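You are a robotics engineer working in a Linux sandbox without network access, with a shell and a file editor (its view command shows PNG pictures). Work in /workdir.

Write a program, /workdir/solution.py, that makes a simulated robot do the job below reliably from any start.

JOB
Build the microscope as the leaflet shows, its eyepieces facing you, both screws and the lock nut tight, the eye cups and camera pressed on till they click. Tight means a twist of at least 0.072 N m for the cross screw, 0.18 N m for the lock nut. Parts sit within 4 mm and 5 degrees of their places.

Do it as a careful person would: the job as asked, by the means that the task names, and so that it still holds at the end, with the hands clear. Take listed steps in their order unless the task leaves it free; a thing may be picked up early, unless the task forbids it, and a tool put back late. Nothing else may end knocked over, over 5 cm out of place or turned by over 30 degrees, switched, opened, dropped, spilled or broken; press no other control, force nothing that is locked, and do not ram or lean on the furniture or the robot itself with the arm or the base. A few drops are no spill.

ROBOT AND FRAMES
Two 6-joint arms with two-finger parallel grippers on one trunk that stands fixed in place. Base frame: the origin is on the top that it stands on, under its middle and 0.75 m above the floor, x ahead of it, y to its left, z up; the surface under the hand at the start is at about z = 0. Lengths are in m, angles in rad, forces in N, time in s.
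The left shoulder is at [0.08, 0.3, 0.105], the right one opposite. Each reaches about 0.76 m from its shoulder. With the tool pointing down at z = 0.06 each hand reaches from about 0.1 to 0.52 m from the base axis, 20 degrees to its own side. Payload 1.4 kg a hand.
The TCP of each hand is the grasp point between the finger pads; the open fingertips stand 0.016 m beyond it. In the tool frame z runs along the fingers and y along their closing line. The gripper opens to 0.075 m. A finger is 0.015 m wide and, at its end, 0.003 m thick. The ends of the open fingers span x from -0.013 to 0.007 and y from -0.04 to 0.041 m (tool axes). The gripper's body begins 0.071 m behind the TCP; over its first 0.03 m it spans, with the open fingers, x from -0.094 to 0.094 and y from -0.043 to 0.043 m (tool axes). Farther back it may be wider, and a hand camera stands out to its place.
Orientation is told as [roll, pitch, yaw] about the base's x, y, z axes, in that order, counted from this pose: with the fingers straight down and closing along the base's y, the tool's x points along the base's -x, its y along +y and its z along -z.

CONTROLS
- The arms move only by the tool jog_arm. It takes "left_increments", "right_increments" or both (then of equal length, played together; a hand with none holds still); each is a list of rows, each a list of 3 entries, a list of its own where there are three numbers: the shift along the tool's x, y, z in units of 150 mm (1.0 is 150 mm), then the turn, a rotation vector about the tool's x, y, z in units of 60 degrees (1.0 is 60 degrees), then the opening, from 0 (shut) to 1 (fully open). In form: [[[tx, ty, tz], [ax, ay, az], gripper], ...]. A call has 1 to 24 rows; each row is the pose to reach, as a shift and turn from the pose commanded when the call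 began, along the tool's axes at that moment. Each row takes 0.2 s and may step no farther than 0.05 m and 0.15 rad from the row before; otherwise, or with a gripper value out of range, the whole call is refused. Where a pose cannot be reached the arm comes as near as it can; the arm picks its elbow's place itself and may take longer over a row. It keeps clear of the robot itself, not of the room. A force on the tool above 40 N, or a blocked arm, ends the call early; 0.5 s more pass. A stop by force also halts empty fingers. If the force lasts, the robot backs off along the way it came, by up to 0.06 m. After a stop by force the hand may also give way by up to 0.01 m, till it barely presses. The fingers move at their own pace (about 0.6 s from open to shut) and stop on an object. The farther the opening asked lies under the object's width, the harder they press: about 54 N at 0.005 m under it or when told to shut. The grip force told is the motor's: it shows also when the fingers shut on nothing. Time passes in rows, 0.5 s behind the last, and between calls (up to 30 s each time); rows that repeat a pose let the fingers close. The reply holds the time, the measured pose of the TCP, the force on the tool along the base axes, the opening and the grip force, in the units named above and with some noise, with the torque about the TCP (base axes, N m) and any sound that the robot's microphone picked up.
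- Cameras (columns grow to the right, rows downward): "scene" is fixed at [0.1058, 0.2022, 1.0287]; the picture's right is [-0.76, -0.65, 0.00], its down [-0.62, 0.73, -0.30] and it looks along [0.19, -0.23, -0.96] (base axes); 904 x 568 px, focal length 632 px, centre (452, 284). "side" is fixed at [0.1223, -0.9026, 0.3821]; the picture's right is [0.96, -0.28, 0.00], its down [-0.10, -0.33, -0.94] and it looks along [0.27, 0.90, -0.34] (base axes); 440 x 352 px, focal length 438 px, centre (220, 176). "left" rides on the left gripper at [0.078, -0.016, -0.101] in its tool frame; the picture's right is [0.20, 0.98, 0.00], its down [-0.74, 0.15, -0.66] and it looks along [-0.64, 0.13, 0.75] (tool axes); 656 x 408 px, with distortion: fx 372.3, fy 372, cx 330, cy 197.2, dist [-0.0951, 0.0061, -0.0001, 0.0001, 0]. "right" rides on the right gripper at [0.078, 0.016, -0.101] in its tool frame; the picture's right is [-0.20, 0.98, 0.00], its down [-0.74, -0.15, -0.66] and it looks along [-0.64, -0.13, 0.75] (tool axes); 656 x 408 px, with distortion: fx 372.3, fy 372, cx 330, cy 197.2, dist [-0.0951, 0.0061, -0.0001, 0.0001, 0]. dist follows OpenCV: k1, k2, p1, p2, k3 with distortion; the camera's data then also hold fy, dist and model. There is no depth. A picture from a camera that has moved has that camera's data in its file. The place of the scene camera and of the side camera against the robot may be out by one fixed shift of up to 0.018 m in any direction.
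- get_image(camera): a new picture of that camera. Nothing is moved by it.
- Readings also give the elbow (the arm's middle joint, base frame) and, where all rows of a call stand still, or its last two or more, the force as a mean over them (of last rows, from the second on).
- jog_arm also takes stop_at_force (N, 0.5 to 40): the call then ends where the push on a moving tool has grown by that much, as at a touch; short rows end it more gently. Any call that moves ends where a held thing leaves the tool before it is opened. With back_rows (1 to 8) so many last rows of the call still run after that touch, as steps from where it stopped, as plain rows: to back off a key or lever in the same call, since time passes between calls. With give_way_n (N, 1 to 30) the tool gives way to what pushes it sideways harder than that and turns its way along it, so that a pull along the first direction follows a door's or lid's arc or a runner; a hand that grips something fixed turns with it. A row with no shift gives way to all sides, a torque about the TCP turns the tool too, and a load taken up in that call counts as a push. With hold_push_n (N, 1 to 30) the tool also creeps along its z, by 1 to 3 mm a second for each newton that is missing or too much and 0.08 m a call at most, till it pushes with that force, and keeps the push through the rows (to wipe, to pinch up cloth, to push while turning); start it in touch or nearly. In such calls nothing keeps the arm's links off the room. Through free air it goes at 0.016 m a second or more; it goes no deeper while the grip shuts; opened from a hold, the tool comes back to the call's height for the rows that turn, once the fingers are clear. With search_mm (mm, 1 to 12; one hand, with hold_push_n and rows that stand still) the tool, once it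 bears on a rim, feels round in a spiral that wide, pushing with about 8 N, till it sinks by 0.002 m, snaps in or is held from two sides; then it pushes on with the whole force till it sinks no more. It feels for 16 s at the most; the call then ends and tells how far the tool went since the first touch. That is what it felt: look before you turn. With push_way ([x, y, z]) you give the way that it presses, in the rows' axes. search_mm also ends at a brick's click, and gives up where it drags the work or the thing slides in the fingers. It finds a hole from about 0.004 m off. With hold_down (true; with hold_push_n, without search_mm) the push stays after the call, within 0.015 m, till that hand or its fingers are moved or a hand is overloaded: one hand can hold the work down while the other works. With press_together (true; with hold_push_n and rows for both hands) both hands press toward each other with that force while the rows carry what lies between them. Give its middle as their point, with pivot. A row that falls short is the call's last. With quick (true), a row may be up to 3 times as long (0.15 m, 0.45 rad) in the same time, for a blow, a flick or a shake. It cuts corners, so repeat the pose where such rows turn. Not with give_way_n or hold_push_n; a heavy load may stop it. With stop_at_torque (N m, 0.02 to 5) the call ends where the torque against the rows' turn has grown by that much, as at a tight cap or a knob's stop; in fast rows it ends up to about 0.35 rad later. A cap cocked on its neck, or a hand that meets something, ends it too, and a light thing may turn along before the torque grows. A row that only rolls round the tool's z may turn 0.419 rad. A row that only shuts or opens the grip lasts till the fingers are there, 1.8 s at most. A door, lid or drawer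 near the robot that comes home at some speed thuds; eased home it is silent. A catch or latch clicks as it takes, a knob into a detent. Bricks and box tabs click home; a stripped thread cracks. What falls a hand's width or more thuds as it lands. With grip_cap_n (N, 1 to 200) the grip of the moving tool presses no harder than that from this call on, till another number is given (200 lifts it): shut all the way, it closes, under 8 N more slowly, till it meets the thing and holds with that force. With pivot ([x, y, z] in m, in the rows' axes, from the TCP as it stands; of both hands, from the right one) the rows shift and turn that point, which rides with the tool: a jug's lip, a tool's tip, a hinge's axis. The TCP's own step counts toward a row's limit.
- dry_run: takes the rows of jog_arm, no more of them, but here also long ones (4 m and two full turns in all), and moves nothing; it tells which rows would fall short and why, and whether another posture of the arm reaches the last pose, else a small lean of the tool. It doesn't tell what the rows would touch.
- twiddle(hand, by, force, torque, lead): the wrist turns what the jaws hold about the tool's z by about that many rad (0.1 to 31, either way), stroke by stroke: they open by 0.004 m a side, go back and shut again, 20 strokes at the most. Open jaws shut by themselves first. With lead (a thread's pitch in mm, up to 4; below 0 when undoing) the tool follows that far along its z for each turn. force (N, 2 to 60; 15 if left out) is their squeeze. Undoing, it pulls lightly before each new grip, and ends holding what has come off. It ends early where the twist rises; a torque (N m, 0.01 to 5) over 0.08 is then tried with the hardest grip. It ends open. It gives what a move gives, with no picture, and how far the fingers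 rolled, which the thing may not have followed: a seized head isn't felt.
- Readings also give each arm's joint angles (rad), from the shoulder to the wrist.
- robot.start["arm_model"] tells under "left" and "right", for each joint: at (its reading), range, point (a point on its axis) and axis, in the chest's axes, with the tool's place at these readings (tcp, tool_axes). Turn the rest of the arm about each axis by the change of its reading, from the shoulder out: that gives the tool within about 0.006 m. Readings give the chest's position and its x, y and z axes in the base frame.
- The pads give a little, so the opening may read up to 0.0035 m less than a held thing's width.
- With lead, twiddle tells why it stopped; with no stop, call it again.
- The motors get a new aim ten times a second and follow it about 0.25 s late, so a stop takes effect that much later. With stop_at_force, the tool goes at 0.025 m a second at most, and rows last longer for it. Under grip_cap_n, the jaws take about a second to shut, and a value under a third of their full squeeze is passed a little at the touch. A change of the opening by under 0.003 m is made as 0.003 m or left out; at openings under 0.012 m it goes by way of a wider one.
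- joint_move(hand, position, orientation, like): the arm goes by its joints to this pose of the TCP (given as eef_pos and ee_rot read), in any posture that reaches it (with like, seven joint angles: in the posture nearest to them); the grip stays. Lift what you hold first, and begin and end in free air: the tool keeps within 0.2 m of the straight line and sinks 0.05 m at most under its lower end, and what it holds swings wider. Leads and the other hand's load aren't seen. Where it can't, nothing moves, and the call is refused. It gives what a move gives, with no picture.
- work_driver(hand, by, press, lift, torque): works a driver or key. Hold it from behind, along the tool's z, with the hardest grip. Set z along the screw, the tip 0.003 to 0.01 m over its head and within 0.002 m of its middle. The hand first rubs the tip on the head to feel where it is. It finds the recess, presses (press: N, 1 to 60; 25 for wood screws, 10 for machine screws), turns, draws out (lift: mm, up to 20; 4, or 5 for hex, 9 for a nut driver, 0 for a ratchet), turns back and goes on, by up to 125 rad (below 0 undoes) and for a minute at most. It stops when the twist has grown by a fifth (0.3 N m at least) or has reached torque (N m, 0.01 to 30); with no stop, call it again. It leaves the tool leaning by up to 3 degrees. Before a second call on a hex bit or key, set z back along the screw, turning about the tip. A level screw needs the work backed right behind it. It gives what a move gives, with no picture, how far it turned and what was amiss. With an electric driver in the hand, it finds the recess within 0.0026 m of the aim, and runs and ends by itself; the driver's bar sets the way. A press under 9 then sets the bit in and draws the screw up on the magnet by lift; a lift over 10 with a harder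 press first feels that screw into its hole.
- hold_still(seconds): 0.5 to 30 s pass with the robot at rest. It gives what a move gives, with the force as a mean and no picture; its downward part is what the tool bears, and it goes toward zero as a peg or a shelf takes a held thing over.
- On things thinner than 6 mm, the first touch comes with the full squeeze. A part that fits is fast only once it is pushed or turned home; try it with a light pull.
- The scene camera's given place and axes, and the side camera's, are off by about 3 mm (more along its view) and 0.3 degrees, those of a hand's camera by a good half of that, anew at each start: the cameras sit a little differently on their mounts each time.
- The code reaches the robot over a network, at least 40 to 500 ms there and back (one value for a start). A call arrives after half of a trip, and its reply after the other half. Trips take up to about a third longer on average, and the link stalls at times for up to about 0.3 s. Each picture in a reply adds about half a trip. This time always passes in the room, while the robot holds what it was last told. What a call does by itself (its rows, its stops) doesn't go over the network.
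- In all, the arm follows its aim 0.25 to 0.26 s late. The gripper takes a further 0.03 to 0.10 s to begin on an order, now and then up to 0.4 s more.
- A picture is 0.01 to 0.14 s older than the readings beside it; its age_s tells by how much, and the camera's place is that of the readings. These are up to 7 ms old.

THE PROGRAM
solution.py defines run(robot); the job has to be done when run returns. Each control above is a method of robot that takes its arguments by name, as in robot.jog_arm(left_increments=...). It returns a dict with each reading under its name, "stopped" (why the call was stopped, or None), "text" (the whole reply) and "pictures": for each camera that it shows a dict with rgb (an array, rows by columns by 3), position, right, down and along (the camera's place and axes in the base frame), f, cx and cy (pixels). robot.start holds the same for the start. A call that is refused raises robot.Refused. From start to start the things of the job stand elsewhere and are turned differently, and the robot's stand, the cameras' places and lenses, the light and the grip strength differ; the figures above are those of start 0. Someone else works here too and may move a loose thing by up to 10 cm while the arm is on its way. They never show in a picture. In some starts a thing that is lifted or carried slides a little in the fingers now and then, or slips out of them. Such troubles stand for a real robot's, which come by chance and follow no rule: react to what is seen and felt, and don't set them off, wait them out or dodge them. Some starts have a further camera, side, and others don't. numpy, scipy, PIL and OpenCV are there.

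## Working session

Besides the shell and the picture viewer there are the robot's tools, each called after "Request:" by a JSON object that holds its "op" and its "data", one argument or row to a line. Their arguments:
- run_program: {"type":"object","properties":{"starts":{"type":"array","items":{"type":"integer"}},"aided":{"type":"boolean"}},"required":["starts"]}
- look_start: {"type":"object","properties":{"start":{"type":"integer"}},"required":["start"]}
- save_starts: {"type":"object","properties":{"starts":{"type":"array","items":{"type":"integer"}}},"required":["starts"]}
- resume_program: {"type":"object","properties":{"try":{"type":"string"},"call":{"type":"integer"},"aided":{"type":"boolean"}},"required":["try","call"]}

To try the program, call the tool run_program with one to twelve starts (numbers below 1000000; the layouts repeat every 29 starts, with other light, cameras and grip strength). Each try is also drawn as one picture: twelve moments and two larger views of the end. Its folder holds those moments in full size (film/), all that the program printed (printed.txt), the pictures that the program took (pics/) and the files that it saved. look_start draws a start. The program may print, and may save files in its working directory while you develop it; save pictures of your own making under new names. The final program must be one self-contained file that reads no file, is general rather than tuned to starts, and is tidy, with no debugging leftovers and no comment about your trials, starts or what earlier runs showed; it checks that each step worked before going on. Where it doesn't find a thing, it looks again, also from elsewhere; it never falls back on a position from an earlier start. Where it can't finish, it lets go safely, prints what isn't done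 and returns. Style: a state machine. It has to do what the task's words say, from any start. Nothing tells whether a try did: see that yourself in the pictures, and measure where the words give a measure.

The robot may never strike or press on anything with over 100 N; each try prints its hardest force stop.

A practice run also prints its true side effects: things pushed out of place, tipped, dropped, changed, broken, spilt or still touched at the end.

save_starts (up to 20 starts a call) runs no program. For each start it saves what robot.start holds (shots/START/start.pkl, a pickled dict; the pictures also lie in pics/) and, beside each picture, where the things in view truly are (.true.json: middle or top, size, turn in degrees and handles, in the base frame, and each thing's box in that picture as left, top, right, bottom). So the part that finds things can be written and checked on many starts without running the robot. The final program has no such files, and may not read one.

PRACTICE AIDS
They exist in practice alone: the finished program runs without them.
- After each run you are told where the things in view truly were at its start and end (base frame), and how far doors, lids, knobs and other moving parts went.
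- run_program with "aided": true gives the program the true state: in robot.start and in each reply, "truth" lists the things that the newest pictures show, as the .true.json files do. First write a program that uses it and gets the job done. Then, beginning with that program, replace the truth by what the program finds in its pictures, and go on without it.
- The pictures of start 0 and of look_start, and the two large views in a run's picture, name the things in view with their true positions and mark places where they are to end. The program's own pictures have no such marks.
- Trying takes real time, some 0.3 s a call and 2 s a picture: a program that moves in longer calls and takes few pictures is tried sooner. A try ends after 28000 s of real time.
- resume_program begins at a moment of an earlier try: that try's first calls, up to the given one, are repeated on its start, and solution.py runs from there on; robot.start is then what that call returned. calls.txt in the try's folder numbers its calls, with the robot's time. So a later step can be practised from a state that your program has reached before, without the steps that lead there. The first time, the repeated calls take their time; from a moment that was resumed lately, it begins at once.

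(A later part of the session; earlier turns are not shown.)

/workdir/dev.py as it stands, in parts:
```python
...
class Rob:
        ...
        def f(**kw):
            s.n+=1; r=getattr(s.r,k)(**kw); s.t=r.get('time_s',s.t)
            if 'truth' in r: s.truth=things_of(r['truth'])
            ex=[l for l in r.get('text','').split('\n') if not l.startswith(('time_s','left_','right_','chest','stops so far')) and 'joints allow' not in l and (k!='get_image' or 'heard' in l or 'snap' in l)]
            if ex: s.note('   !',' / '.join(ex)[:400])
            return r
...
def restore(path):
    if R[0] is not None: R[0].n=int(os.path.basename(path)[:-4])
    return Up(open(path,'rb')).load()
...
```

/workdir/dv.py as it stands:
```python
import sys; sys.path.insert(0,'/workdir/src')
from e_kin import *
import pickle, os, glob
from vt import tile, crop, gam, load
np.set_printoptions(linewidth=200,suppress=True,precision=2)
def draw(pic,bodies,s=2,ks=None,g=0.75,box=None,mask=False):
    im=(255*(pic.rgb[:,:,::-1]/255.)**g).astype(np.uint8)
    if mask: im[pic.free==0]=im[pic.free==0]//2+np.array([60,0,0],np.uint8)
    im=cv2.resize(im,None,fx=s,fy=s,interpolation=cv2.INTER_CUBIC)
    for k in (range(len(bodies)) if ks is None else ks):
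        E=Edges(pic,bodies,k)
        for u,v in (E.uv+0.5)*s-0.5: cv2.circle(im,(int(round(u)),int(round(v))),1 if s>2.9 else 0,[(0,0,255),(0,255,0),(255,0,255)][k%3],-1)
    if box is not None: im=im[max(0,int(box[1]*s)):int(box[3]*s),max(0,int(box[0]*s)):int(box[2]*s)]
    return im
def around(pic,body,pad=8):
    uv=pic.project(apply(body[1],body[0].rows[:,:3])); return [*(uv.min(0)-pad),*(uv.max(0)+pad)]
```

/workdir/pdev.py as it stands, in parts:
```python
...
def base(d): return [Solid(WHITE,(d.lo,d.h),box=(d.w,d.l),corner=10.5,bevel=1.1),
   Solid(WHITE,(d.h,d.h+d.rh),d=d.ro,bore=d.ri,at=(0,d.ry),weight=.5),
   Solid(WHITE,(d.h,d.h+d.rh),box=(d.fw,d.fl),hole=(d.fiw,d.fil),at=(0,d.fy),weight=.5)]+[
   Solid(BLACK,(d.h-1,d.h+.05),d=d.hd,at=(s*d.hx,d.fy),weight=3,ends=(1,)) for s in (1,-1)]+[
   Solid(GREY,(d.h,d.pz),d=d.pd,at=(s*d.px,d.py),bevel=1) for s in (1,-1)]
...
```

```bash
cd /workdir && cat > t101.py <<'E'
from dev import *
import glob
np.set_printoptions(precision=2,suppress=True)
ims=[]
for d in sorted(glob.glob('/workdir/runs/082_start*'))[:12]:
    cks=sorted(int(f[:-4]) for f in os.listdir(d+'/ck'))
    job=restore(d+'/ck/%d.pkl'%cks[1]); w=job.world; t=w.table
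    P=t.points[t.bare.ravel()]
    print(d[-4:],'base',w.base.T[:2,3],np.percentile(P[:,:2],[0.5,99.5],axis=0).T.ravel())
    im=np.zeros(t.SIZE+(3,),np.uint8); im[t.taken]=(0,0,200); im[t.bare]=(200,200,200); ims.append(np.pad(im,((2,2),(2,2),(0,0)),constant_values=90))
cv2.imwrite('v/a.png',np.vstack([np.hstack(ims[k:k+4]) for k in (0,4,8)]))
E
python3 t101.py
```

```text
1015 base [ 0.32 -0.06] [-0.06  0.73 -0.49  0.58]
1017 base [ 0.36 -0.16] [-0.06  0.73 -0.54  0.57]
1020 base [ 0.4  -0.38] [-0.06  0.73 -0.78  0.57]
1021 base [ 0.38 -0.07] [-0.06  0.73 -0.5   0.59]
1023 base [ 0.34 -0.06] [-0.06  0.74 -0.49  0.57]
1024 base [ 0.32 -0.09] [-0.06  0.7  -0.49  0.59]
1026 base [ 0.37 -0.37] [-0.06  0.73 -0.79  0.56]
1028 base [ 0.36 -0.2 ] [-0.06  0.73 -0.59  0.57]
1029 base [ 0.33 -0.08] [-0.06  0.7  -0.48  0.59]
1032 base [ 0.37 -0.49] [-0.06  0.73 -0.89  0.58]
1033 base [ 0.4  -0.39] [-0.06  0.73 -0.79  0.59]
1035 base [ 0.36 -0.49] [-0.06  0.73 -0.89  0.59]
```

View /workdir/v/a.png

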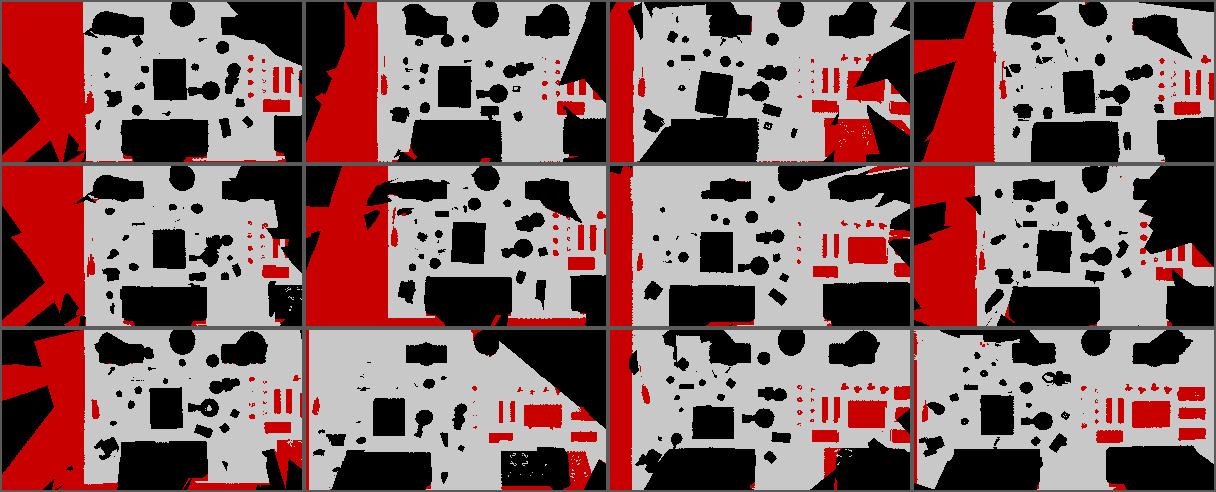

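```bash
cd /workdir && df -h . | tail -1 && wc -l src/*.py && cat src/h_space.py
```

```text
/dev/vda        252G   47G   35G  58% /
   129 src/a_geom.py
   187 src/b_shape.py
   229 src/c_parts.py
   216 src/d_picture.py
   127 src/e_kin.py
   184 src/f_belief.py
   302 src/g_world.py
   286 src/h_find.py
   153 src/h_space.py
   428 src/i_plan.py
   172 src/j_arm.py
   321 src/k_hands.py
   262 src/l_fit.py
   152 src/m_turn.py
    96 src/n_base.py
   282 src/o_job.py
  3526 total
from h_find import *
# ---------------------------------------------------------------------------------------------
# Keeping clear of things, and paths round them.

FAR, AMPLE, ROOMY = 0.03, 0.024, 0.014
OPEN_HAND = {hand: hand_balls(hand, 75 * MM) for hand in HANDS}
PARK = {"right": np.array([-1.2, -0.3, 1.6, 1.0, 0, 0]), "left": np.array([1.2, -0.3, 1.6, 1.0, 0, 0])}


class Space:
    """What one arm has to keep clear of: the table up to a floor, these (shape, pose) pairs and the other arm.

    The robot keeps clear of itself in any case, so the room that it asks for may be reckoned with some lenience."""

    def __init__(self, world, hand, bodies, parked=False, floor=0.0, lenience=0.0):
        self.tool, other = world.tools[hand], world.tools[OTHER[hand]]
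        self.table, self.floor, self.rng, self.lenience = world.table, floor, world.rng, lenience
        frames = other.frames(PARK[other.hand] if parked else other.q)
        self.other = np.vstack([arm_balls(frames), [*apply(frames[5], (-0.02, 0, -0.07)), 0.11]])
        self.bodies = [(shape, inv(T)) for shape, T in [*bodies, *ROBOT]]
        self.centres = np.array([apply(inv(back), shape.centre) for shape, back in self.bodies])
        self.radii = np.array([shape.radius for shape, _ in self.bodies])

    def distances(self, balls, count=None):
        """How far each ball is from the first count bodies, up to FAR."""
        P, r = balls[:, :3], balls[:, 3]
        d = np.minimum(self.table.distances(P) - r, FAR)
        middle = (P.min(0) + P.max(0)) / 2
        reach = (np.linalg.norm(P - middle, axis=1) + r).max() + FAR
        for k in np.flatnonzero((np.linalg.norm(self.centres - middle, axis=1) < self.radii + reach)[:count]):
            shape, back = self.bodies[k]
            outside = np.maximum(np.abs(apply(back, P) - shape.centre) - (shape.high - shape.centre), 0)
            j = np.flatnonzero(np.sqrt((outside * outside).sum(1)) - r < d)
            if len(j):
                d[j] = np.minimum(d[j], shape.distance(apply(back, P[j])) - r[j])
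        for *centre, radius in self.other[np.linalg.norm(self.other[:, :3] - middle, axis=1) < self.other[:, 3] + reach]:
            d = np.minimum(d, np.linalg.norm(P - centre, axis=1) - r - radius - 0.01)
        return d

    def from_feet(self, q, place):
        """The robot keeps its hand out of a zone round each arm's foot. It goes by its readings and reckons with open fingers."""
        foot = ROOT["left" if place[1] > 0 else "right"] * (1, 1, 0)
        if norm(place - foot) > 0.32:
            return FAR
        balls = moved(forward(self.tool.hand, q), OPEN_HAND[self.tool.hand])
        return (FOOT_ZONE.distance(balls[:, :3] - foot) - balls[:, 3]).min()

    def from_pole(self, q, arm):
        """The arm keeps off the pole, both where it is and where it reads, and it doesn't reach round behind it."""
        if norm(arm[-2, :2]) < 0.16:
            arm = np.vstack([arm, arm_balls(links(self.tool.hand, q))[2:]])
        inward = q[0] if self.tool.hand == "right" else -q[0]
        return min((np.hypot(arm[2:, 0], arm[2:, 1]) - arm[2:, 3]).min() - POLE.outer[0], 0.2 * (2.1 - inward))

    def gaps(self, q, opening, load=None, T=None):
        """The clearance of the fingers with their load, that of the rest of the arm, and the height over the floor."""
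        frames = self.tool.frames(q)
        balls = hand_balls(self.tool.hand, opening)
        if load is not None:
            balls = np.vstack([np.c_[load, np.zeros(len(load))], balls])
        T = frames[5] if T is None else T
        balls = moved(T, balls)
        d, n = self.distances(balls), len(PALM[self.tool.hand])
        arm = arm_balls(frames)
        hand = moved(frames[5], PALM[self.tool.hand][-7:])
        own = np.linalg.norm(hand[:, None, :3] - arm[:8, :3], axis=2) - hand[:, 3:] - arm[:8, 3] + 0.01
        stretch = frames[0][:3, 0] @ (frames[4][:3, 3] - frames[0][:3, 3]) - 0.04
        robot = min(own.min(), self.from_pole(q, arm) + self.lenience, self.from_feet(q, T[:3, 3])) + self.lenience
        body = min(d[-n:].min(), self.distances(arm[2:], -len(ROBOT)).min(), stretch, robot)
        return d[:-n].min(), body, (balls[:, 2] - balls[:, 3]).min() - self.floor

    def roomier(self, q, opening, load):
        """Joint angles close by at which the arm has more room, and the fingers no less."""
        least = min(self.gaps(q, opening, load)[0], ROOMY)
        options = [(self.gaps(p, opening, load), p) for p in q + self.rng.normal(0, 0.04, (100, 6)) if joint_room(p) > 0]
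        return max(options, key=lambda option: (option[0][0] >= least, option[0][1]))[1]

    def retreat(self, q, opening, load):
        """Joint steps along the shortest straight way out of a tight place. The tool tilts where a joint is at its end."""
        T, gaps = forward(self.tool.hand, q), np.array(self.gaps(q, opening, load))
        low, high, found = np.minimum(q, JOINT_LOW + 0.05), np.maximum(q, JOINT_HIGH - 0.05), []
        for way in (-T[:3, 2], unit(UP - T[:3, 2]), UP, unit(-T[:3, 2] * (1, 1, 0))) if gaps[:2].min() < ROOMY else ():
            steps = [q]
            while len(steps) < 15:
                p, X = steps[-1], pose(way * 0.012 * len(steps)) @ T
                for _ in range(3):
                    J, error = joint_motions(self.tool.hand, p), twist(inv(forward(self.tool.hand, p)) @ X)
                    scale = np.array([1, 1, 1, 0.05, 0.05, 0.05])
                    step = np.linalg.lstsq(J * scale[:, None], error * scale, rcond=None)[0]
                    J[:, (p + step < low) | (p + step > high)] = 0
                    p = p + np.linalg.lstsq(J * scale[:, None], error * scale, rcond=None)[0]
                now = np.array(self.gaps(p, opening, load))
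                if (now < np.minimum(gaps - 1.5 * MM, ROOMY)).any() or np.abs(p - steps[-1]).max() > 0.15 or joint_room(p) < 0:
                    break
                steps.append(p)
                if now[:2].min() > ROOMY:
                    found.append(steps[1:])
                    break
        return min(found, key=len, default=[])

    def path(self, start, goal, opening, load=None):
        """Joint waypoints from start to goal, with ample room if that is to be had, or None."""
        for room, attempts in ((AMPLE, 40), (ROOMY, 600)):
            direct = self.route(start, goal, opening, load, room, 0)
            if direct:
                return direct
            first, last = ([q] + self.retreat(q, opening, load) for q in (start, goal))
            middle = self.route(first[-1], last[-1], opening, load, room, attempts)
            if middle:
                return first[1:] + middle + last[-2::-1]
        return None

    def route(self, start, goal, opening, load, room, attempts):
        """Grows random trees from both ends till they meet. The room asked for grows with the distance from the ends."""
        ends = np.array([start, goal])
        tight = np.array([self.gaps(q, opening, load) for q in ends]) - 0.5 * MM

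        def free(q):
            away = np.abs(ends - q).max(1, keepdims=True)
            return (self.gaps(q, opening, load) >= np.minimum(tight + 0.04 * away, room).min(0)).all()

        def joined(a, b):
            n = int(np.abs(b - a) @ (0.5, 0.5, 0.4, 0.25, 0.2, 0.13) / 0.012) + 1
            return all(free(a + (b - a) * (k + 1) / n) for k in sorted(range(n), key=lambda k: -((k + 1) & -(k + 1))))

        if joined(start, goal):
            return [goal]
        rng, trees = self.rng, ([(start, None)], [(goal, None)])
        for attempt in range(attempts):
            side = attempt % 2
            here, there = (tree[rng.integers(len(tree))][0] for tree in (trees[side], trees[1 - side]))
            aim = here + (there - here) * rng.uniform(0, 0.7)
            aim = aim + rng.normal((0, -0.15, -0.1, -0.1, 0, 0), 0.08 + attempt / 400)
            aim, tips = np.clip(aim, JOINT_LOW + 0.08, JOINT_HIGH - 0.08), []
            for tree in (trees[side], trees[1 - side]):
                node = min(tree, key=lambda node: norm(node[0] - aim))
                if not joined(node[0], aim):
                    break
                tips.append((aim, node))
                tree.append(tips[-1])
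            if len(tips) == 2:
                first, second = (chain(tip) for tip in tips[::1 - 2 * side])
                points = first[::-1] + second[1:]
                kept = [0]
                while kept[-1] < len(points) - 1:
                    i = kept[-1]
                    kept.append(next(j for j in range(len(points) - 1, i, -1) if j == i + 1 or joined(points[i], points[j])))
                return [points[i] for i in kept[1:]]
        return None


def chain(node):
    return [node[0]] + (chain(node[1]) if node[1] else [])
```

```bash
cd /workdir && cat src/m_turn.py && cat t100.py
```

```text
from l_fit import *
# ---------------------------------------------------------------------------------------------
# Running a screw or a nut down. The tool can't stand upright over either, so the leaning hand
# pinches the head and swings round the thread's axis, stroke by stroke. Its pads are the clutch.


class Swing:
    """A way to hold a head, and the angles round its axis between which the hand is free to go."""

    def __init__(self, hand, lean, flip):
        self.hand, self.lean, self.flip, self.first, self.last = hand, lean, flip, 0.0, 0.0

    @property
    def middle(self):
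        return (self.first + self.last) / 2

    @property
    def size(self):
        return self.first - self.last

    def shortened(self, size):
        swing, half = copy.copy(self), min(size, self.size) / 2
        swing.first, swing.last = self.middle + half, self.middle - half
        return swing


class Turning:
    def __init__(self, hands, step, carrier, thing):
        self.hands, self.step, self.carrier, self.thing = hands, step, carrier, thing
        self.head, self.thread = step.kind.shape.solids[-1], step.thread
        self.opening = 2 * self.head.outer[0] + 6 * MM
        self.arm = None

    def goal(self, swing, angle, height):
        """The tool's pose, with the fingers' lowest corner on the axis, for a head that stands so high."""
        corner = self.head.T[2, 3] - self.head.height + max(height, 0) + self.thread.over
        return (self.carrier.T @ self.step.seat @ rz(angle) @ shift(0, 0, corner)
                @ ry(-swing.lean) @ DOWN @ rz(swing.flip) @ mm(6 if swing.flip else -7, 0, -16))

    def plan(self, ignored=()):
        """The swing that is longest, and easy on the joints."""
        planner, angles, options = Planner(self.hands.world, self.thing, ignored), np.arange(360, 0, -4) * DEG, []

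        def free(swing, angle):
            poses = [self.goal(swing, angle, height) for height in (2 * MM, self.thread.travel + 8 * MM)]
            return (all(planner.strain(swing.hand, T) < math.inf for T in poses)
                    and planner.crowding(swing.hand, poses, self.opening + 7 * MM) < math.inf)

        for swing in [Swing(hand, lean * DEG, flip) for hand in HANDS for lean in (*LEANS[1:-1], 15, 54) for flip in (0, math.pi)]:
            marks = [free(swing, angle) for angle in angles] * 2
            count, k = max(((marks[k:k + 30] + [False]).index(False), k) for k in range(len(angles)))
            swing.first, swing.last = angles[k], angles[k] - (count - 1) * 4 * DEG
            options.append((count * (1 if swing.hand == "right" else 0.7) - 3 * swing.lean, swing))
        return max(options, key=lambda option: option[0])[1]

    def clearing(self):
        """An errand that takes a part away, if the swing is short and would be clearly longer for it."""
        world = self.hands.world
        loose, now = world.movable(), self.plan()
        swing = now if now.size > 22 * DEG else self.plan(loose)
        note("swing", now.size / DEG, swing.size / DEG)
        if swing.size - now.size < 10 * DEG:
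            return None
        tool = world.tools[swing.hand]
        balls = np.vstack([tool.balls(tool.rough_joints(self.goal(swing, angle, 2 * MM)), self.opening + 7 * MM)
                           for angle in np.linspace(swing.first, swing.last, 8)])
        return removal(world, [thing for thing in loose if thing is not self.thing and touches(thing, balls, BODY_GAP)], balls)

    def approach(self, swing, height):
        """Brings the open fingers to the head, at the start of the swing."""
        arm, middle = self.hands.use(swing.hand), swing.middle
        arm.travel(arm.joints_for(self.goal(swing, middle, height + HOVER)), self.opening)
        for level, tolerance in ((height + 9 * MM, 1 * MM), (max(height, 4 * MM), 0.6 * MM)):
            self.hands.look(arm.hand, self.thing)
            arm.glide([self.goal(swing, middle, level)], 3 * MM)
            arm.settle(self.goal(swing, middle, level), tolerance, FINGERTIP)
        arm.glide([self.goal(swing, angle, height) for angle in np.linspace(middle, swing.first, 6)], 0.012)

    def rows(self, swing, height, push=0.0):
        angles = np.linspace(swing.first, swing.last, int(swing.size / 0.135) + 2)
        return [self.arm.command(shift(0, 0, -push * (angle < swing.first)) @ self.goal(swing, angle, height)) for angle in angles]

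    def holds_head(self):
        return abs(self.arm.tool.width - 2 * self.head.outer[0]) < 2.5 * MM

    def stroke(self, swing, height):
        """Pinches the head, swings ahead, lets go and swings back. Gives the angle swung, or None if the head was missed.

        The first strokes push the thread home. The twist is heeded only from the last one on, since side loads show in it too."""
        arm, each, lead = self.arm, self.thread.advance(swing.size), self.arm.lead
        rows = self.rows(swing, height, 1.5 * MM * (height > self.thread.travel - 3 * each))
        arm.grip(0, self.thread.squeeze, rows[1:], **{"stop_at_torque": self.thread.twist} if height < each else {})
        stopped, held = arm.reply["stopped"], self.holds_head()
        angle = norm(twist(inv(self.goal(swing, swing.first, height)) @ arm.tool.T)[3:]) if stopped else swing.size
        note("  stroke", height * 1e3, arm.tool.width, arm.force, np.array(arm.reply[arm.hand + "_wrist_torque"]), twist(inv(self.goal(swing, swing.last, height)) @ arm.tool.T))
        reached = min(range(len(rows)), key=lambda k: norm(rows[k] - arm.aim))
        arm.grip(self.opening, then=rows[max(reached - 1, 0)::-1])
        error = apply(self.goal(swing, swing.first, height), FINGERTIP) - apply(arm.tool.T, FINGERTIP)
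        arm.lead = np.clip(lead + np.r_[0.3 * error[:2], np.zeros(4)], -0.02, 0.02)
        if not held or norm(error) > 4 * MM or stopped and "torque" not in stopped:
            note("  missed", held, error * 1e3, stopped)
            return None
        return angle

    def leave(self, swing, height):
        self.thing.reset(self.carrier, self.step.seat @ shift(0, 0, max(height, 0)), spread(np.array([0.1, 0.1, 1.5]) * MM, 0.1))
        self.arm.glide([self.goal(swing, swing.first, height + 7 * MM), self.goal(swing, swing.middle, height + HOVER)], 6 * MM)

    def run_down(self, swing, height):
        """Turns till two strokes running are cut short or one misses. Gives the head's height and whether it was the former."""
        self.approach(swing, height)
        short = 0
        for _ in range(40):
            angle = self.stroke(swing, height)
            if angle is None:
                break
            height, short = max(height - self.thread.advance(angle), 0.0), (short + 1) * (angle < 0.7 * swing.size)
            if short == 2:
                break
        self.leave(swing, height)
        return height, short == 2

    def pull_tight(self, swing):
        """Lets the pads slip on the head in two short strokes, and tells whether they had hold of it."""
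        arm, held = self.arm, []
        swing = swing.shortened(24 * DEG)
        self.approach(swing, 0.0)
        rows, lead = self.rows(swing, 0.0), arm.lead
        for _ in range(2):
            arm.grip(0, self.thread.squeeze)
            held.append(self.holds_head() and arm.play(rows[1:]))
            note("  firm", held[-1], arm.tool.width, arm.force, np.array(arm.reply[arm.hand + "_wrist_torque"]), twist(inv(self.goal(swing, swing.last, 0)) @ arm.tool.T))
            arm.grip(self.opening, then=rows[-2::-1] if held[-1] else rows[:1])
        arm.lead = lead
        self.leave(swing, 0.0)
        return any(held)

    def run(self, again):
        """Runs the head down till it meets the twist and is seen to be down, then pulls it tight."""
        swing = self.plan()
        if swing.size < 10 * DEG:
            raise Stuck("no hand has room to turn the %s" % self.step.name)
        self.arm = self.hands.arms[swing.hand]
        height = float(np.clip(self.step.offset(self.thing)[2], 0, self.thread.travel)) if again else self.thread.travel
        for _ in range(10):
            height, met = self.run_down(swing, height)
            if met:
                self.hands.examine(self.thing, self.step, 1)
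                height = float(np.clip(self.step.offset(self.thing)[2], 0, self.thread.travel))
                if height < 1.8 * MM and self.pull_tight(swing):
                    return
        raise Trouble("the %s does not get tight" % self.step.name)
from dev import *
job=restore('/workdir/runs/082_start1033/ck/1158.pkl'); w=job.world; arm=job.hands.arms['right']; th=arm.held; st=job.errand.goal
q=arm.joints_for(pose(UP*HOVER)@st.T@inv(th.local))
sp=Space(w,'right',w.obstacles(th)); load=apply(th.local,th.kind.skin)
path=sp.path(arm.tool.q,q,arm.tool.width,load)
np.set_printoptions(precision=3,suppress=True)
print(len(path)); k=0
for a,b in zip([arm.tool.q]+path,path):
    for T in joint_rows('right',a,b):
        k+=1; print(k,apply(T@th.local,th.shape.centre),end=' | ')
    print()
```

```bash
cd /workdir && cat src/k_hands.py
```

```text
from j_arm import *
# ---------------------------------------------------------------------------------------------
# Looking, picking and putting.

POSTURES = [rz(heading * DEG) @ ry(-lean * DEG) @ DOWN @ rz(roll * DEG)
            for heading in range(0, 360, 20) for lean in (0, 15, 30, 45) for roll in (0, 45, -45, 90, -90, 135, -135, 180)
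            if lean or not roll]
LOOKOUTS = np.array([(0.5, 0.3), (0.2, 0.3), (0.18, 0.1), (0.45, 0.1), (0.47, -0.12), (0.17, -0.1), (0.18, -0.29), (0.48, -0.3)])


class Hands:
    def __init__(self, robot):
        self.robot, self.world = robot, World(robot.start)
        self.arms = {hand: Arm(robot, self.world, hand) for hand in HANDS}

    def look(self, camera, steady=None):
        reply = self.robot.get_image(camera=camera)
        data = reply["pictures"][camera]
        self.world.listen(reply)
        if camera in self.arms:
            self.arms[camera].read_picture(data)
        view = self.world.follow(self.world.view(data, camera), steady)
        for thing in self.world.built():
            if thing.spins and view.lacks(thing):
                self.world.seek(view, thing, [thing.local @ rz(a * DEG) for a in (-6, 6, -14, 14, -24, 24, -36, 36)], thing.spin())
        return view

    def look_at_load(self, arm, steady=False):
        """Looks at the held thing, which may have slid or swung between the pads. A soft one is out of shape and never matches well."""
        thing, spot, soft = arm.held, arm.grasp.spot, arm.grasp.squash > 0
        view, size = self.look(arm.hand, thing if steady or soft else None), min(thing.shape.radius, 0.035)
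        if view.quality.get(thing, 1.0) < (0.33 if soft else SEEN if steady else 0.55) and thing.kind is not SCREW:
            down, A = -arm.tool.T[2, :3] * (1, 0, 1), adjoint(inv(thing.local) @ pose(spot))
            poses = [pose(down * drop * size) @ about(spot, ry(angle * DEG)) @ thing.local
                     for drop in (0, 0.25, 0.5) for angle in (0, -12, 12, -24, 24)]
            self.world.seek(view, thing, poses, A @ spread(np.array([0.12 * size, 0.5 * MM, 0.12 * size]), np.array([3, 5, 3])) @ A.T)
        return view

    def park(self, hand):
        arm = self.arms[hand]
        if np.abs(arm.tool.q - PARK[hand]).max() > 0.1:
            arm.travel(PARK[hand], FULL, self.world.unknown_height())

    def park_both(self):
        for hand in sorted(HANDS, key=lambda hand: -norm(self.arms[hand].tool.q - PARK[hand])):
            self.park(hand)

    def use(self, hand):
        self.park(OTHER[hand])
        return self.arms[hand]

    def viewpoint(self, hand, point, distances, wish, floor=0.0):
        """Joints at which the hand's camera looks at a point. wish gives a cost for the line of sight."""
        tool, options = self.world.tools[hand], []
        space = Space(self.world, hand, self.world.obstacles(), True, floor)
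        ray = MOUNT[hand][:3, :3] @ unit(np.array([0, -0.18, 1]))
        for k, distance in enumerate(distances):
            for R in POSTURES:
                T = pose(point) @ R @ pose(-MOUNT[hand][:3, 3] - ray * distance)
                q = tool.rough_joints(T) if T[2, 3] > floor + 0.03 else None
                if joint_room(q) > 0.1 and not self.world.refuses(hand, q):
                    options.append((wish(R[:3, :3] @ ray) + 0.15 * norm(q - tool.q) + 0.2 * k, len(options), q, (T @ MOUNT[hand])[:3, 3]))
        ranked = sorted((cost + 2 * self.world.screened(point, eye), k, q) for cost, k, q, eye in sorted(options)[:300])
        return next((q for _, _, q in ranked if all(min(space.gaps(q, width)) > 0.02 for width in (FULL, 0.02))), None)

    def inspect(self, point, wish, hand="right", distances=(0.17, 0.21, 0.26)):
        """Looks at a point from near by with a hand's camera."""
        q = self.viewpoint(hand, point, distances, wish)
        if q is not None:
            self.use(hand).travel(q, FULL)
        return self.look(hand)

    def search(self, camera, thorough=False):
        search = Search(self.world, self.look(camera))
        search.run(thorough)
        return search.strangers

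    def search_at(self, point, distance, slant=(0, 0), thorough=False):
        """Searches round a point of the table with a hand's camera. Gives the places of what it can't name."""
        floor, sight = self.world.unknown_height(), unit(np.r_[slant, -1.0])
        for hand in HANDS if point[1] < 0.08 else HANDS[::-1]:
            q = self.viewpoint(hand, np.r_[point[:2], 0], distance + np.arange(4) * 0.05, lambda ray: angle_between(ray, sight), floor)
            if q is not None:
                self.use(hand).travel(q, FULL, floor)
                return self.search(hand, thorough)
        return []

    def survey(self):
        """Looks over the whole table."""
        for camera in ("scene", *HANDS):
            search = Search(self.world, self.world.follow(self.world.view(self.robot.start["pictures"][camera], camera)))
            search.run()
        for hand, arm in self.arms.items():
            arm.play(joint_rows(hand, arm.tool.q, arm.tool.q - (0, 0.4, 0, 0, 0, 0)))
            self.park(hand)
        self.search("scene")
        self.find([self.world.base], np.array([0.35, -0.3]))
        self.look_round()

    def look_round(self):
        for point in self.lookouts():
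            self.search_at(point, 0.3)
        self.find(self.world.things[:-3], self.world.base.T[:2, 3])

    def lookouts(self):
        base = self.world.base
        return np.clip(LOOKOUTS + (0, base.T[1, 3] if base.known else -0.25), -0.75, 0.6)

    def find(self, things, near):
        """Searches round a place, then wherever something unnamed lies, from new sides till the things are found."""
        for distance, slant in ((0.26, (0, 0)), (0.2, (0.5, -0.4)), (0.24, (0.3, 0.7))):
            if all(thing.known for thing in things):
                return
            strangers, seen = self.search_at(near, distance, slant, True), [near]
            if not all(thing.known for thing in things):
                self.park_both()
                strangers += self.search("scene", True) + [thing.T[:3, 3] for thing in self.world.doubtful()]
            while not all(thing.known for thing in things):
                places = [(norm(p[:2] - near) + cost, p[:2]) for group, cost in ((strangers, 0), (self.lookouts(), 0.3)) for p in group
                          if min(norm(p[:2] - other) for other in seen) > 0.07 and -0.02 < p[0] < 0.7 and self.world.may_hold(p)]
                if not places:
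                    break
                seen.append(min(places, key=lambda place: place[0])[1])
                strangers += self.search_at(seen[-1], distance, slant, True)

    def forget(self, thing):
        """Takes a thing to be somewhere on the table near where it was. A hand that had it opens."""
        arm = next((arm for arm in self.arms.values() if arm.held is thing), None)
        thing.attach(None)
        thing.fallen = True
        self.world.doubt_in(thing)
        if arm:
            arm.tool.load = 0.0
            arm.grip(min(arm.holding + 7 * MM, FULL))

    def examine(self, thing, step, skipped=0):
        """Looks at a fitted part till it has been seen well, first from where the hand is unless that is skipped. Tells how well.

        The height of a shallow part shows only from the side."""
        middle, carrier, best = apply(thing.T, thing.shape.centre), thing.parent, 0.0
        hand = max(HANDS, key=lambda hand: norm(self.arms[hand].tool.q - PARK[hand]))
        for other in (thing, carrier):
            other.loosen(other.spin() / 4)
        wishes = (None, lambda ray: abs(ray[2] + (0.7 if step.spins else 0.3)), lambda ray: abs(ray[2] + 0.8) + abs(ray[1] - 0.4),
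                  lambda ray: abs(ray[2] + 0.5) + abs(ray[1] + 0.6))
        for k, wish in list(enumerate(wishes))[skipped:]:
            view = self.inspect(middle, wish) if wish else self.look(hand)
            if k and carrier.spins and not view.shows(thing) and not view.shows(carrier):
                self.world.seek(view, carrier, [carrier.local @ rz(angle * DEG) for angle in range(0, 360, 10)], carrier.spin())
            if k and not view.shows(thing):
                poses = [step.seat @ shift(0, 0, z) @ rz(angle * DEG) for z in np.arange(0, step.depth + 5 * MM, 8 * MM)
                         for angle in (range(0, 360 // thing.kind.folds, 12) if step.spins else (0,))]
                self.world.seek(view, thing, poses, thing.nudged())
            best = max(best, view.quality.get(thing, 0.0), view.support(thing))
            note("result", view.quality.get(thing), view.amount.get(thing), step.offset(thing), np.sqrt(np.diag(thing.doubt(thing.parent))))
            if (view.shows(thing) or view.support(thing) > SEEN) and (k or step.depth > 5 * MM):
                break
        if best < (0.55 if self.world.thudded else 0.42):
            raise Lost(thing)
        return best

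    def finds_in_seat(self, thing, step, carrier):
        """Whether a part that was lost over its seat has dropped into it."""
        step.place(thing, carrier)
        with contextlib.suppress(Lost):
            if self.examine(thing, step, 1) > 0.6:
                return True
        self.forget(thing)
        return False

    def vouches(self, view, thing):
        """Whether a near view shows a thing where it is believed to be. A screw or a fallen part is easily mistaken, so it is checked anew."""
        if (thing.kind is SCREW or len(thing.rests) > 1) and thing.loose and thing in view.quality:
            search = Search(self.world, view)
            if search.maps is not None:
                (search.review if thing.kind is SCREW else search.review_rest)(thing)
        return thing.known and view.shows(thing)

    def finds_in_place(self, thing):
        """Looks from near by whether a loose thing lies where it is believed to."""
        hand = "right" if thing.T[1, 3] < 0.08 else "left"
        return self.vouches(self.inspect(apply(thing.T, thing.shape.centre), lambda ray: 2 * ray[2], hand), thing)

    def pick(self, thing, stance):
        arm = self.seize(thing, stance)
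        arm.tool.load = thing.kind.mass
        if thing.kind.lowest(thing.T) < 0.01:
            self.world.table.vacate(thing)
        arm.glide([pose(thing.rise) @ arm.tool.T], 5 * MM)

    def draw_in(self, thing, stance):
        """Draws a ring toward the arm with the shut fingertips."""
        arm, pull = self.reach_for(thing, stance), stance.grip.pull
        T = shift(0, 0, -1.5 * MM) @ arm.tool.T
        arm.glide([T, pose(pull) @ T], 3 * MM)
        thing.put(pose(0.7 * pull) @ thing.T, 6 * MM, 0.1)
        self.withdraw(arm, stance)
        self.forget(thing)
        self.find([thing], thing.T[:2, 3])

    def reach_for(self, thing, stance):
        """Brings the fingers to a thing. One that the coming hand sees badly is first checked from above."""
        arm, grip, middle = self.use(stance.hand), stance.grip.T, apply(stance.T, thing.shape.centre)
        thing.relabel(min((thing.T @ turn for turn in thing.kind.turns), key=lambda T: norm(T - stance.T)))

        def goal(back):
            return pose(stance.way * back) @ thing.T @ grip

        def check_place():
            if np.linalg.norm(apply(thing.T, thing.kind.skin) - apply(stance.T, thing.kind.skin), axis=1).max() > 8 * MM:
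                raise Trouble("the %s has moved" % thing.kind.name)

        def seen(checked):
            view = self.look(arm.hand, thing if checked else None)
            found = view.quality.get(thing, 1.0) > 0.2 if checked else self.vouches(view, thing)
            check_place()
            return found

        def reach(back, tolerance):
            arm.settle(goal(back), tolerance)
            if norm((goal(back) - arm.tool.T)[:3, 3]) > tolerance + 3 * MM:
                self.world.refused.append((arm.hand, arm.joints_for(goal(0))))
                arm.glide([goal(stance.standoff)])
                raise Trouble("the hand does not come to the %s" % thing.kind.name)

        screened = self.world.screened(middle, (goal(stance.standoff) @ MOUNT[arm.hand])[:3, 3])
        grazing = unit((goal(0) @ MOUNT[arm.hand])[:3, 3] - middle)[2] < 0.45
        for checked in (True,) if grazing or screened else (False, True):
            if checked and not self.vouches(self.inspect(middle, lambda ray: 2 * ray[2], arm.hand), thing):
                raise Lost(thing)
            check_place()
            arm.travel(arm.joints_for(goal(stance.standoff)), stance.opening)
            if seen(checked) or screened:
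                break
            if checked or not thing.known:
                raise Lost(thing)
        reach(stance.standoff, 2 * MM)
        arm.glide([goal(14 * MM)])
        seen(True)
        reach(14 * MM, 1 * MM)
        arm.glide([goal(0)], 5 * MM)
        reach(0, 0.7 * MM)
        return arm

    def seize(self, thing, stance):
        arm = self.reach_for(thing, stance)
        width = arm.grip(stance.grip.squash and stance.grip.width - stance.grip.squash, 200)
        note("grip", thing.kind.name, width, twist(inv(thing.T @ stance.grip.T) @ arm.tool.T))
        if abs(width - stance.grip.width + 1.3 * MM) > min(3.5 * MM, 0.16 * stance.grip.width):
            arm.grip(stance.opening)
            self.withdraw(arm, stance)
            raise Lost(thing)
        self.clasp(arm, thing, stance.grip)
        return arm

    def clasp(self, arm, thing, grip):
        """Takes in that the closing fingers have centred the thing and squared it to themselves."""
        thing.attach(arm.tool)
        thing.local, grip = thing.local @ grip.T @ inv(grip.held.T), grip.held
        A = adjoint(inv(thing.local))
        thing.loosen(A @ spread(np.array([0.3, 3, 0.3]) * MM, np.array([2, 0.5, 2])) @ A.T)
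        axes = np.eye(6)[[1, 3, 5]]
        arm.tool.measure(thing, axes @ twist(thing.local @ grip.T), np.diag([0.3 * MM, 0.5 * DEG, 0.5 * DEG]) ** 2, axes)
        arm.grasp, arm.holding, arm.balks = grip, arm.tool.width, 0

    def release(self, arm, stance, parent):
        thing = arm.held
        thing.attach(parent)
        arm.tool.load = 0.0
        arm.grip(stance.opening)
        return thing

    def withdraw(self, arm, stance):
        T = arm.tool.T
        arm.glide([pose(stance.way * 8 * MM) @ T], 4 * MM)
        arm.glide([pose(stance.way * stance.standoff) @ T])

    def put(self, stance):
        """Sets the held thing down on the table. If it stops short at place after place, it hangs lower than was believed."""
        arm = self.arms[stance.hand]
        thing = arm.held

        def goal(height):
            return pose(UP * height) @ stance.T @ inv(thing.local)

        arm.travel(arm.joints_for(goal(HOVER)))
        self.look_at_load(arm)
        note("load", thing.kind.name, twist(thing.local @ stance.grip.T))
        arm.settle(goal(HOVER), 2 * MM)
        arm.glide([goal(4 * MM), goal(-1.5 * MM)], 4 * MM)
        note("put", thing.kind.name, twist(inv(stance.T) @ thing.T))
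        miss = apply(thing.T - stance.T, thing.shape.centre)
        if miss[2] > (4 + 3 * arm.balks) * MM or norm(miss[:2]) > 12 * MM:
            arm.balks += 1
            self.world.table.shun(apply(stance.T, thing.shape.centre))
            arm.glide([pose(UP * HOVER) @ arm.tool.T], 5 * MM)
            raise Trouble("the %s does not come down on the table" % thing.kind.name)
        self.release(arm, stance, None)
        thing.put(shift(*(thing.T - stance.T)[:2, 3], 0) @ stance.T, 1.5 * MM, 2)
        self.withdraw(arm, stance)
        self.look(arm.hand)

    def put_away(self, arm, pick):
        """Sets the held thing down, as it now lies in the fingers, on a free spot near where it came from."""
        hold = copy.copy(pick)
        hold.grip = arm.grasp.shifted(inv(arm.held.local))
        for method, stance in ((Planner, hold), (TightPlanner, hold), (TightPlanner, pick)):
            planner = method(self.world, arm.held)
            errand = planner.transfer([stance], planner.spots(pick.T[:3, 3]))
            if errand:
                return self.put(errand.goal)
        if arm.held.kind.lowest(pick.T) > 0.01:
            raise Stuck("there is no place to put the %s down" % arm.held.kind.name)
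        return self.put(pick)

    def lower_and_open(self):
        """The last resort: a held thing is lowered till it rests on something, and let go."""
        for arm in self.arms.values():
            if arm.held:
                arm.glide([shift(0, 0, -arm.held.kind.lowest(arm.held.T)) @ arm.tool.T], 5 * MM, stop_at_force=10)
                self.forget(arm.held)
```

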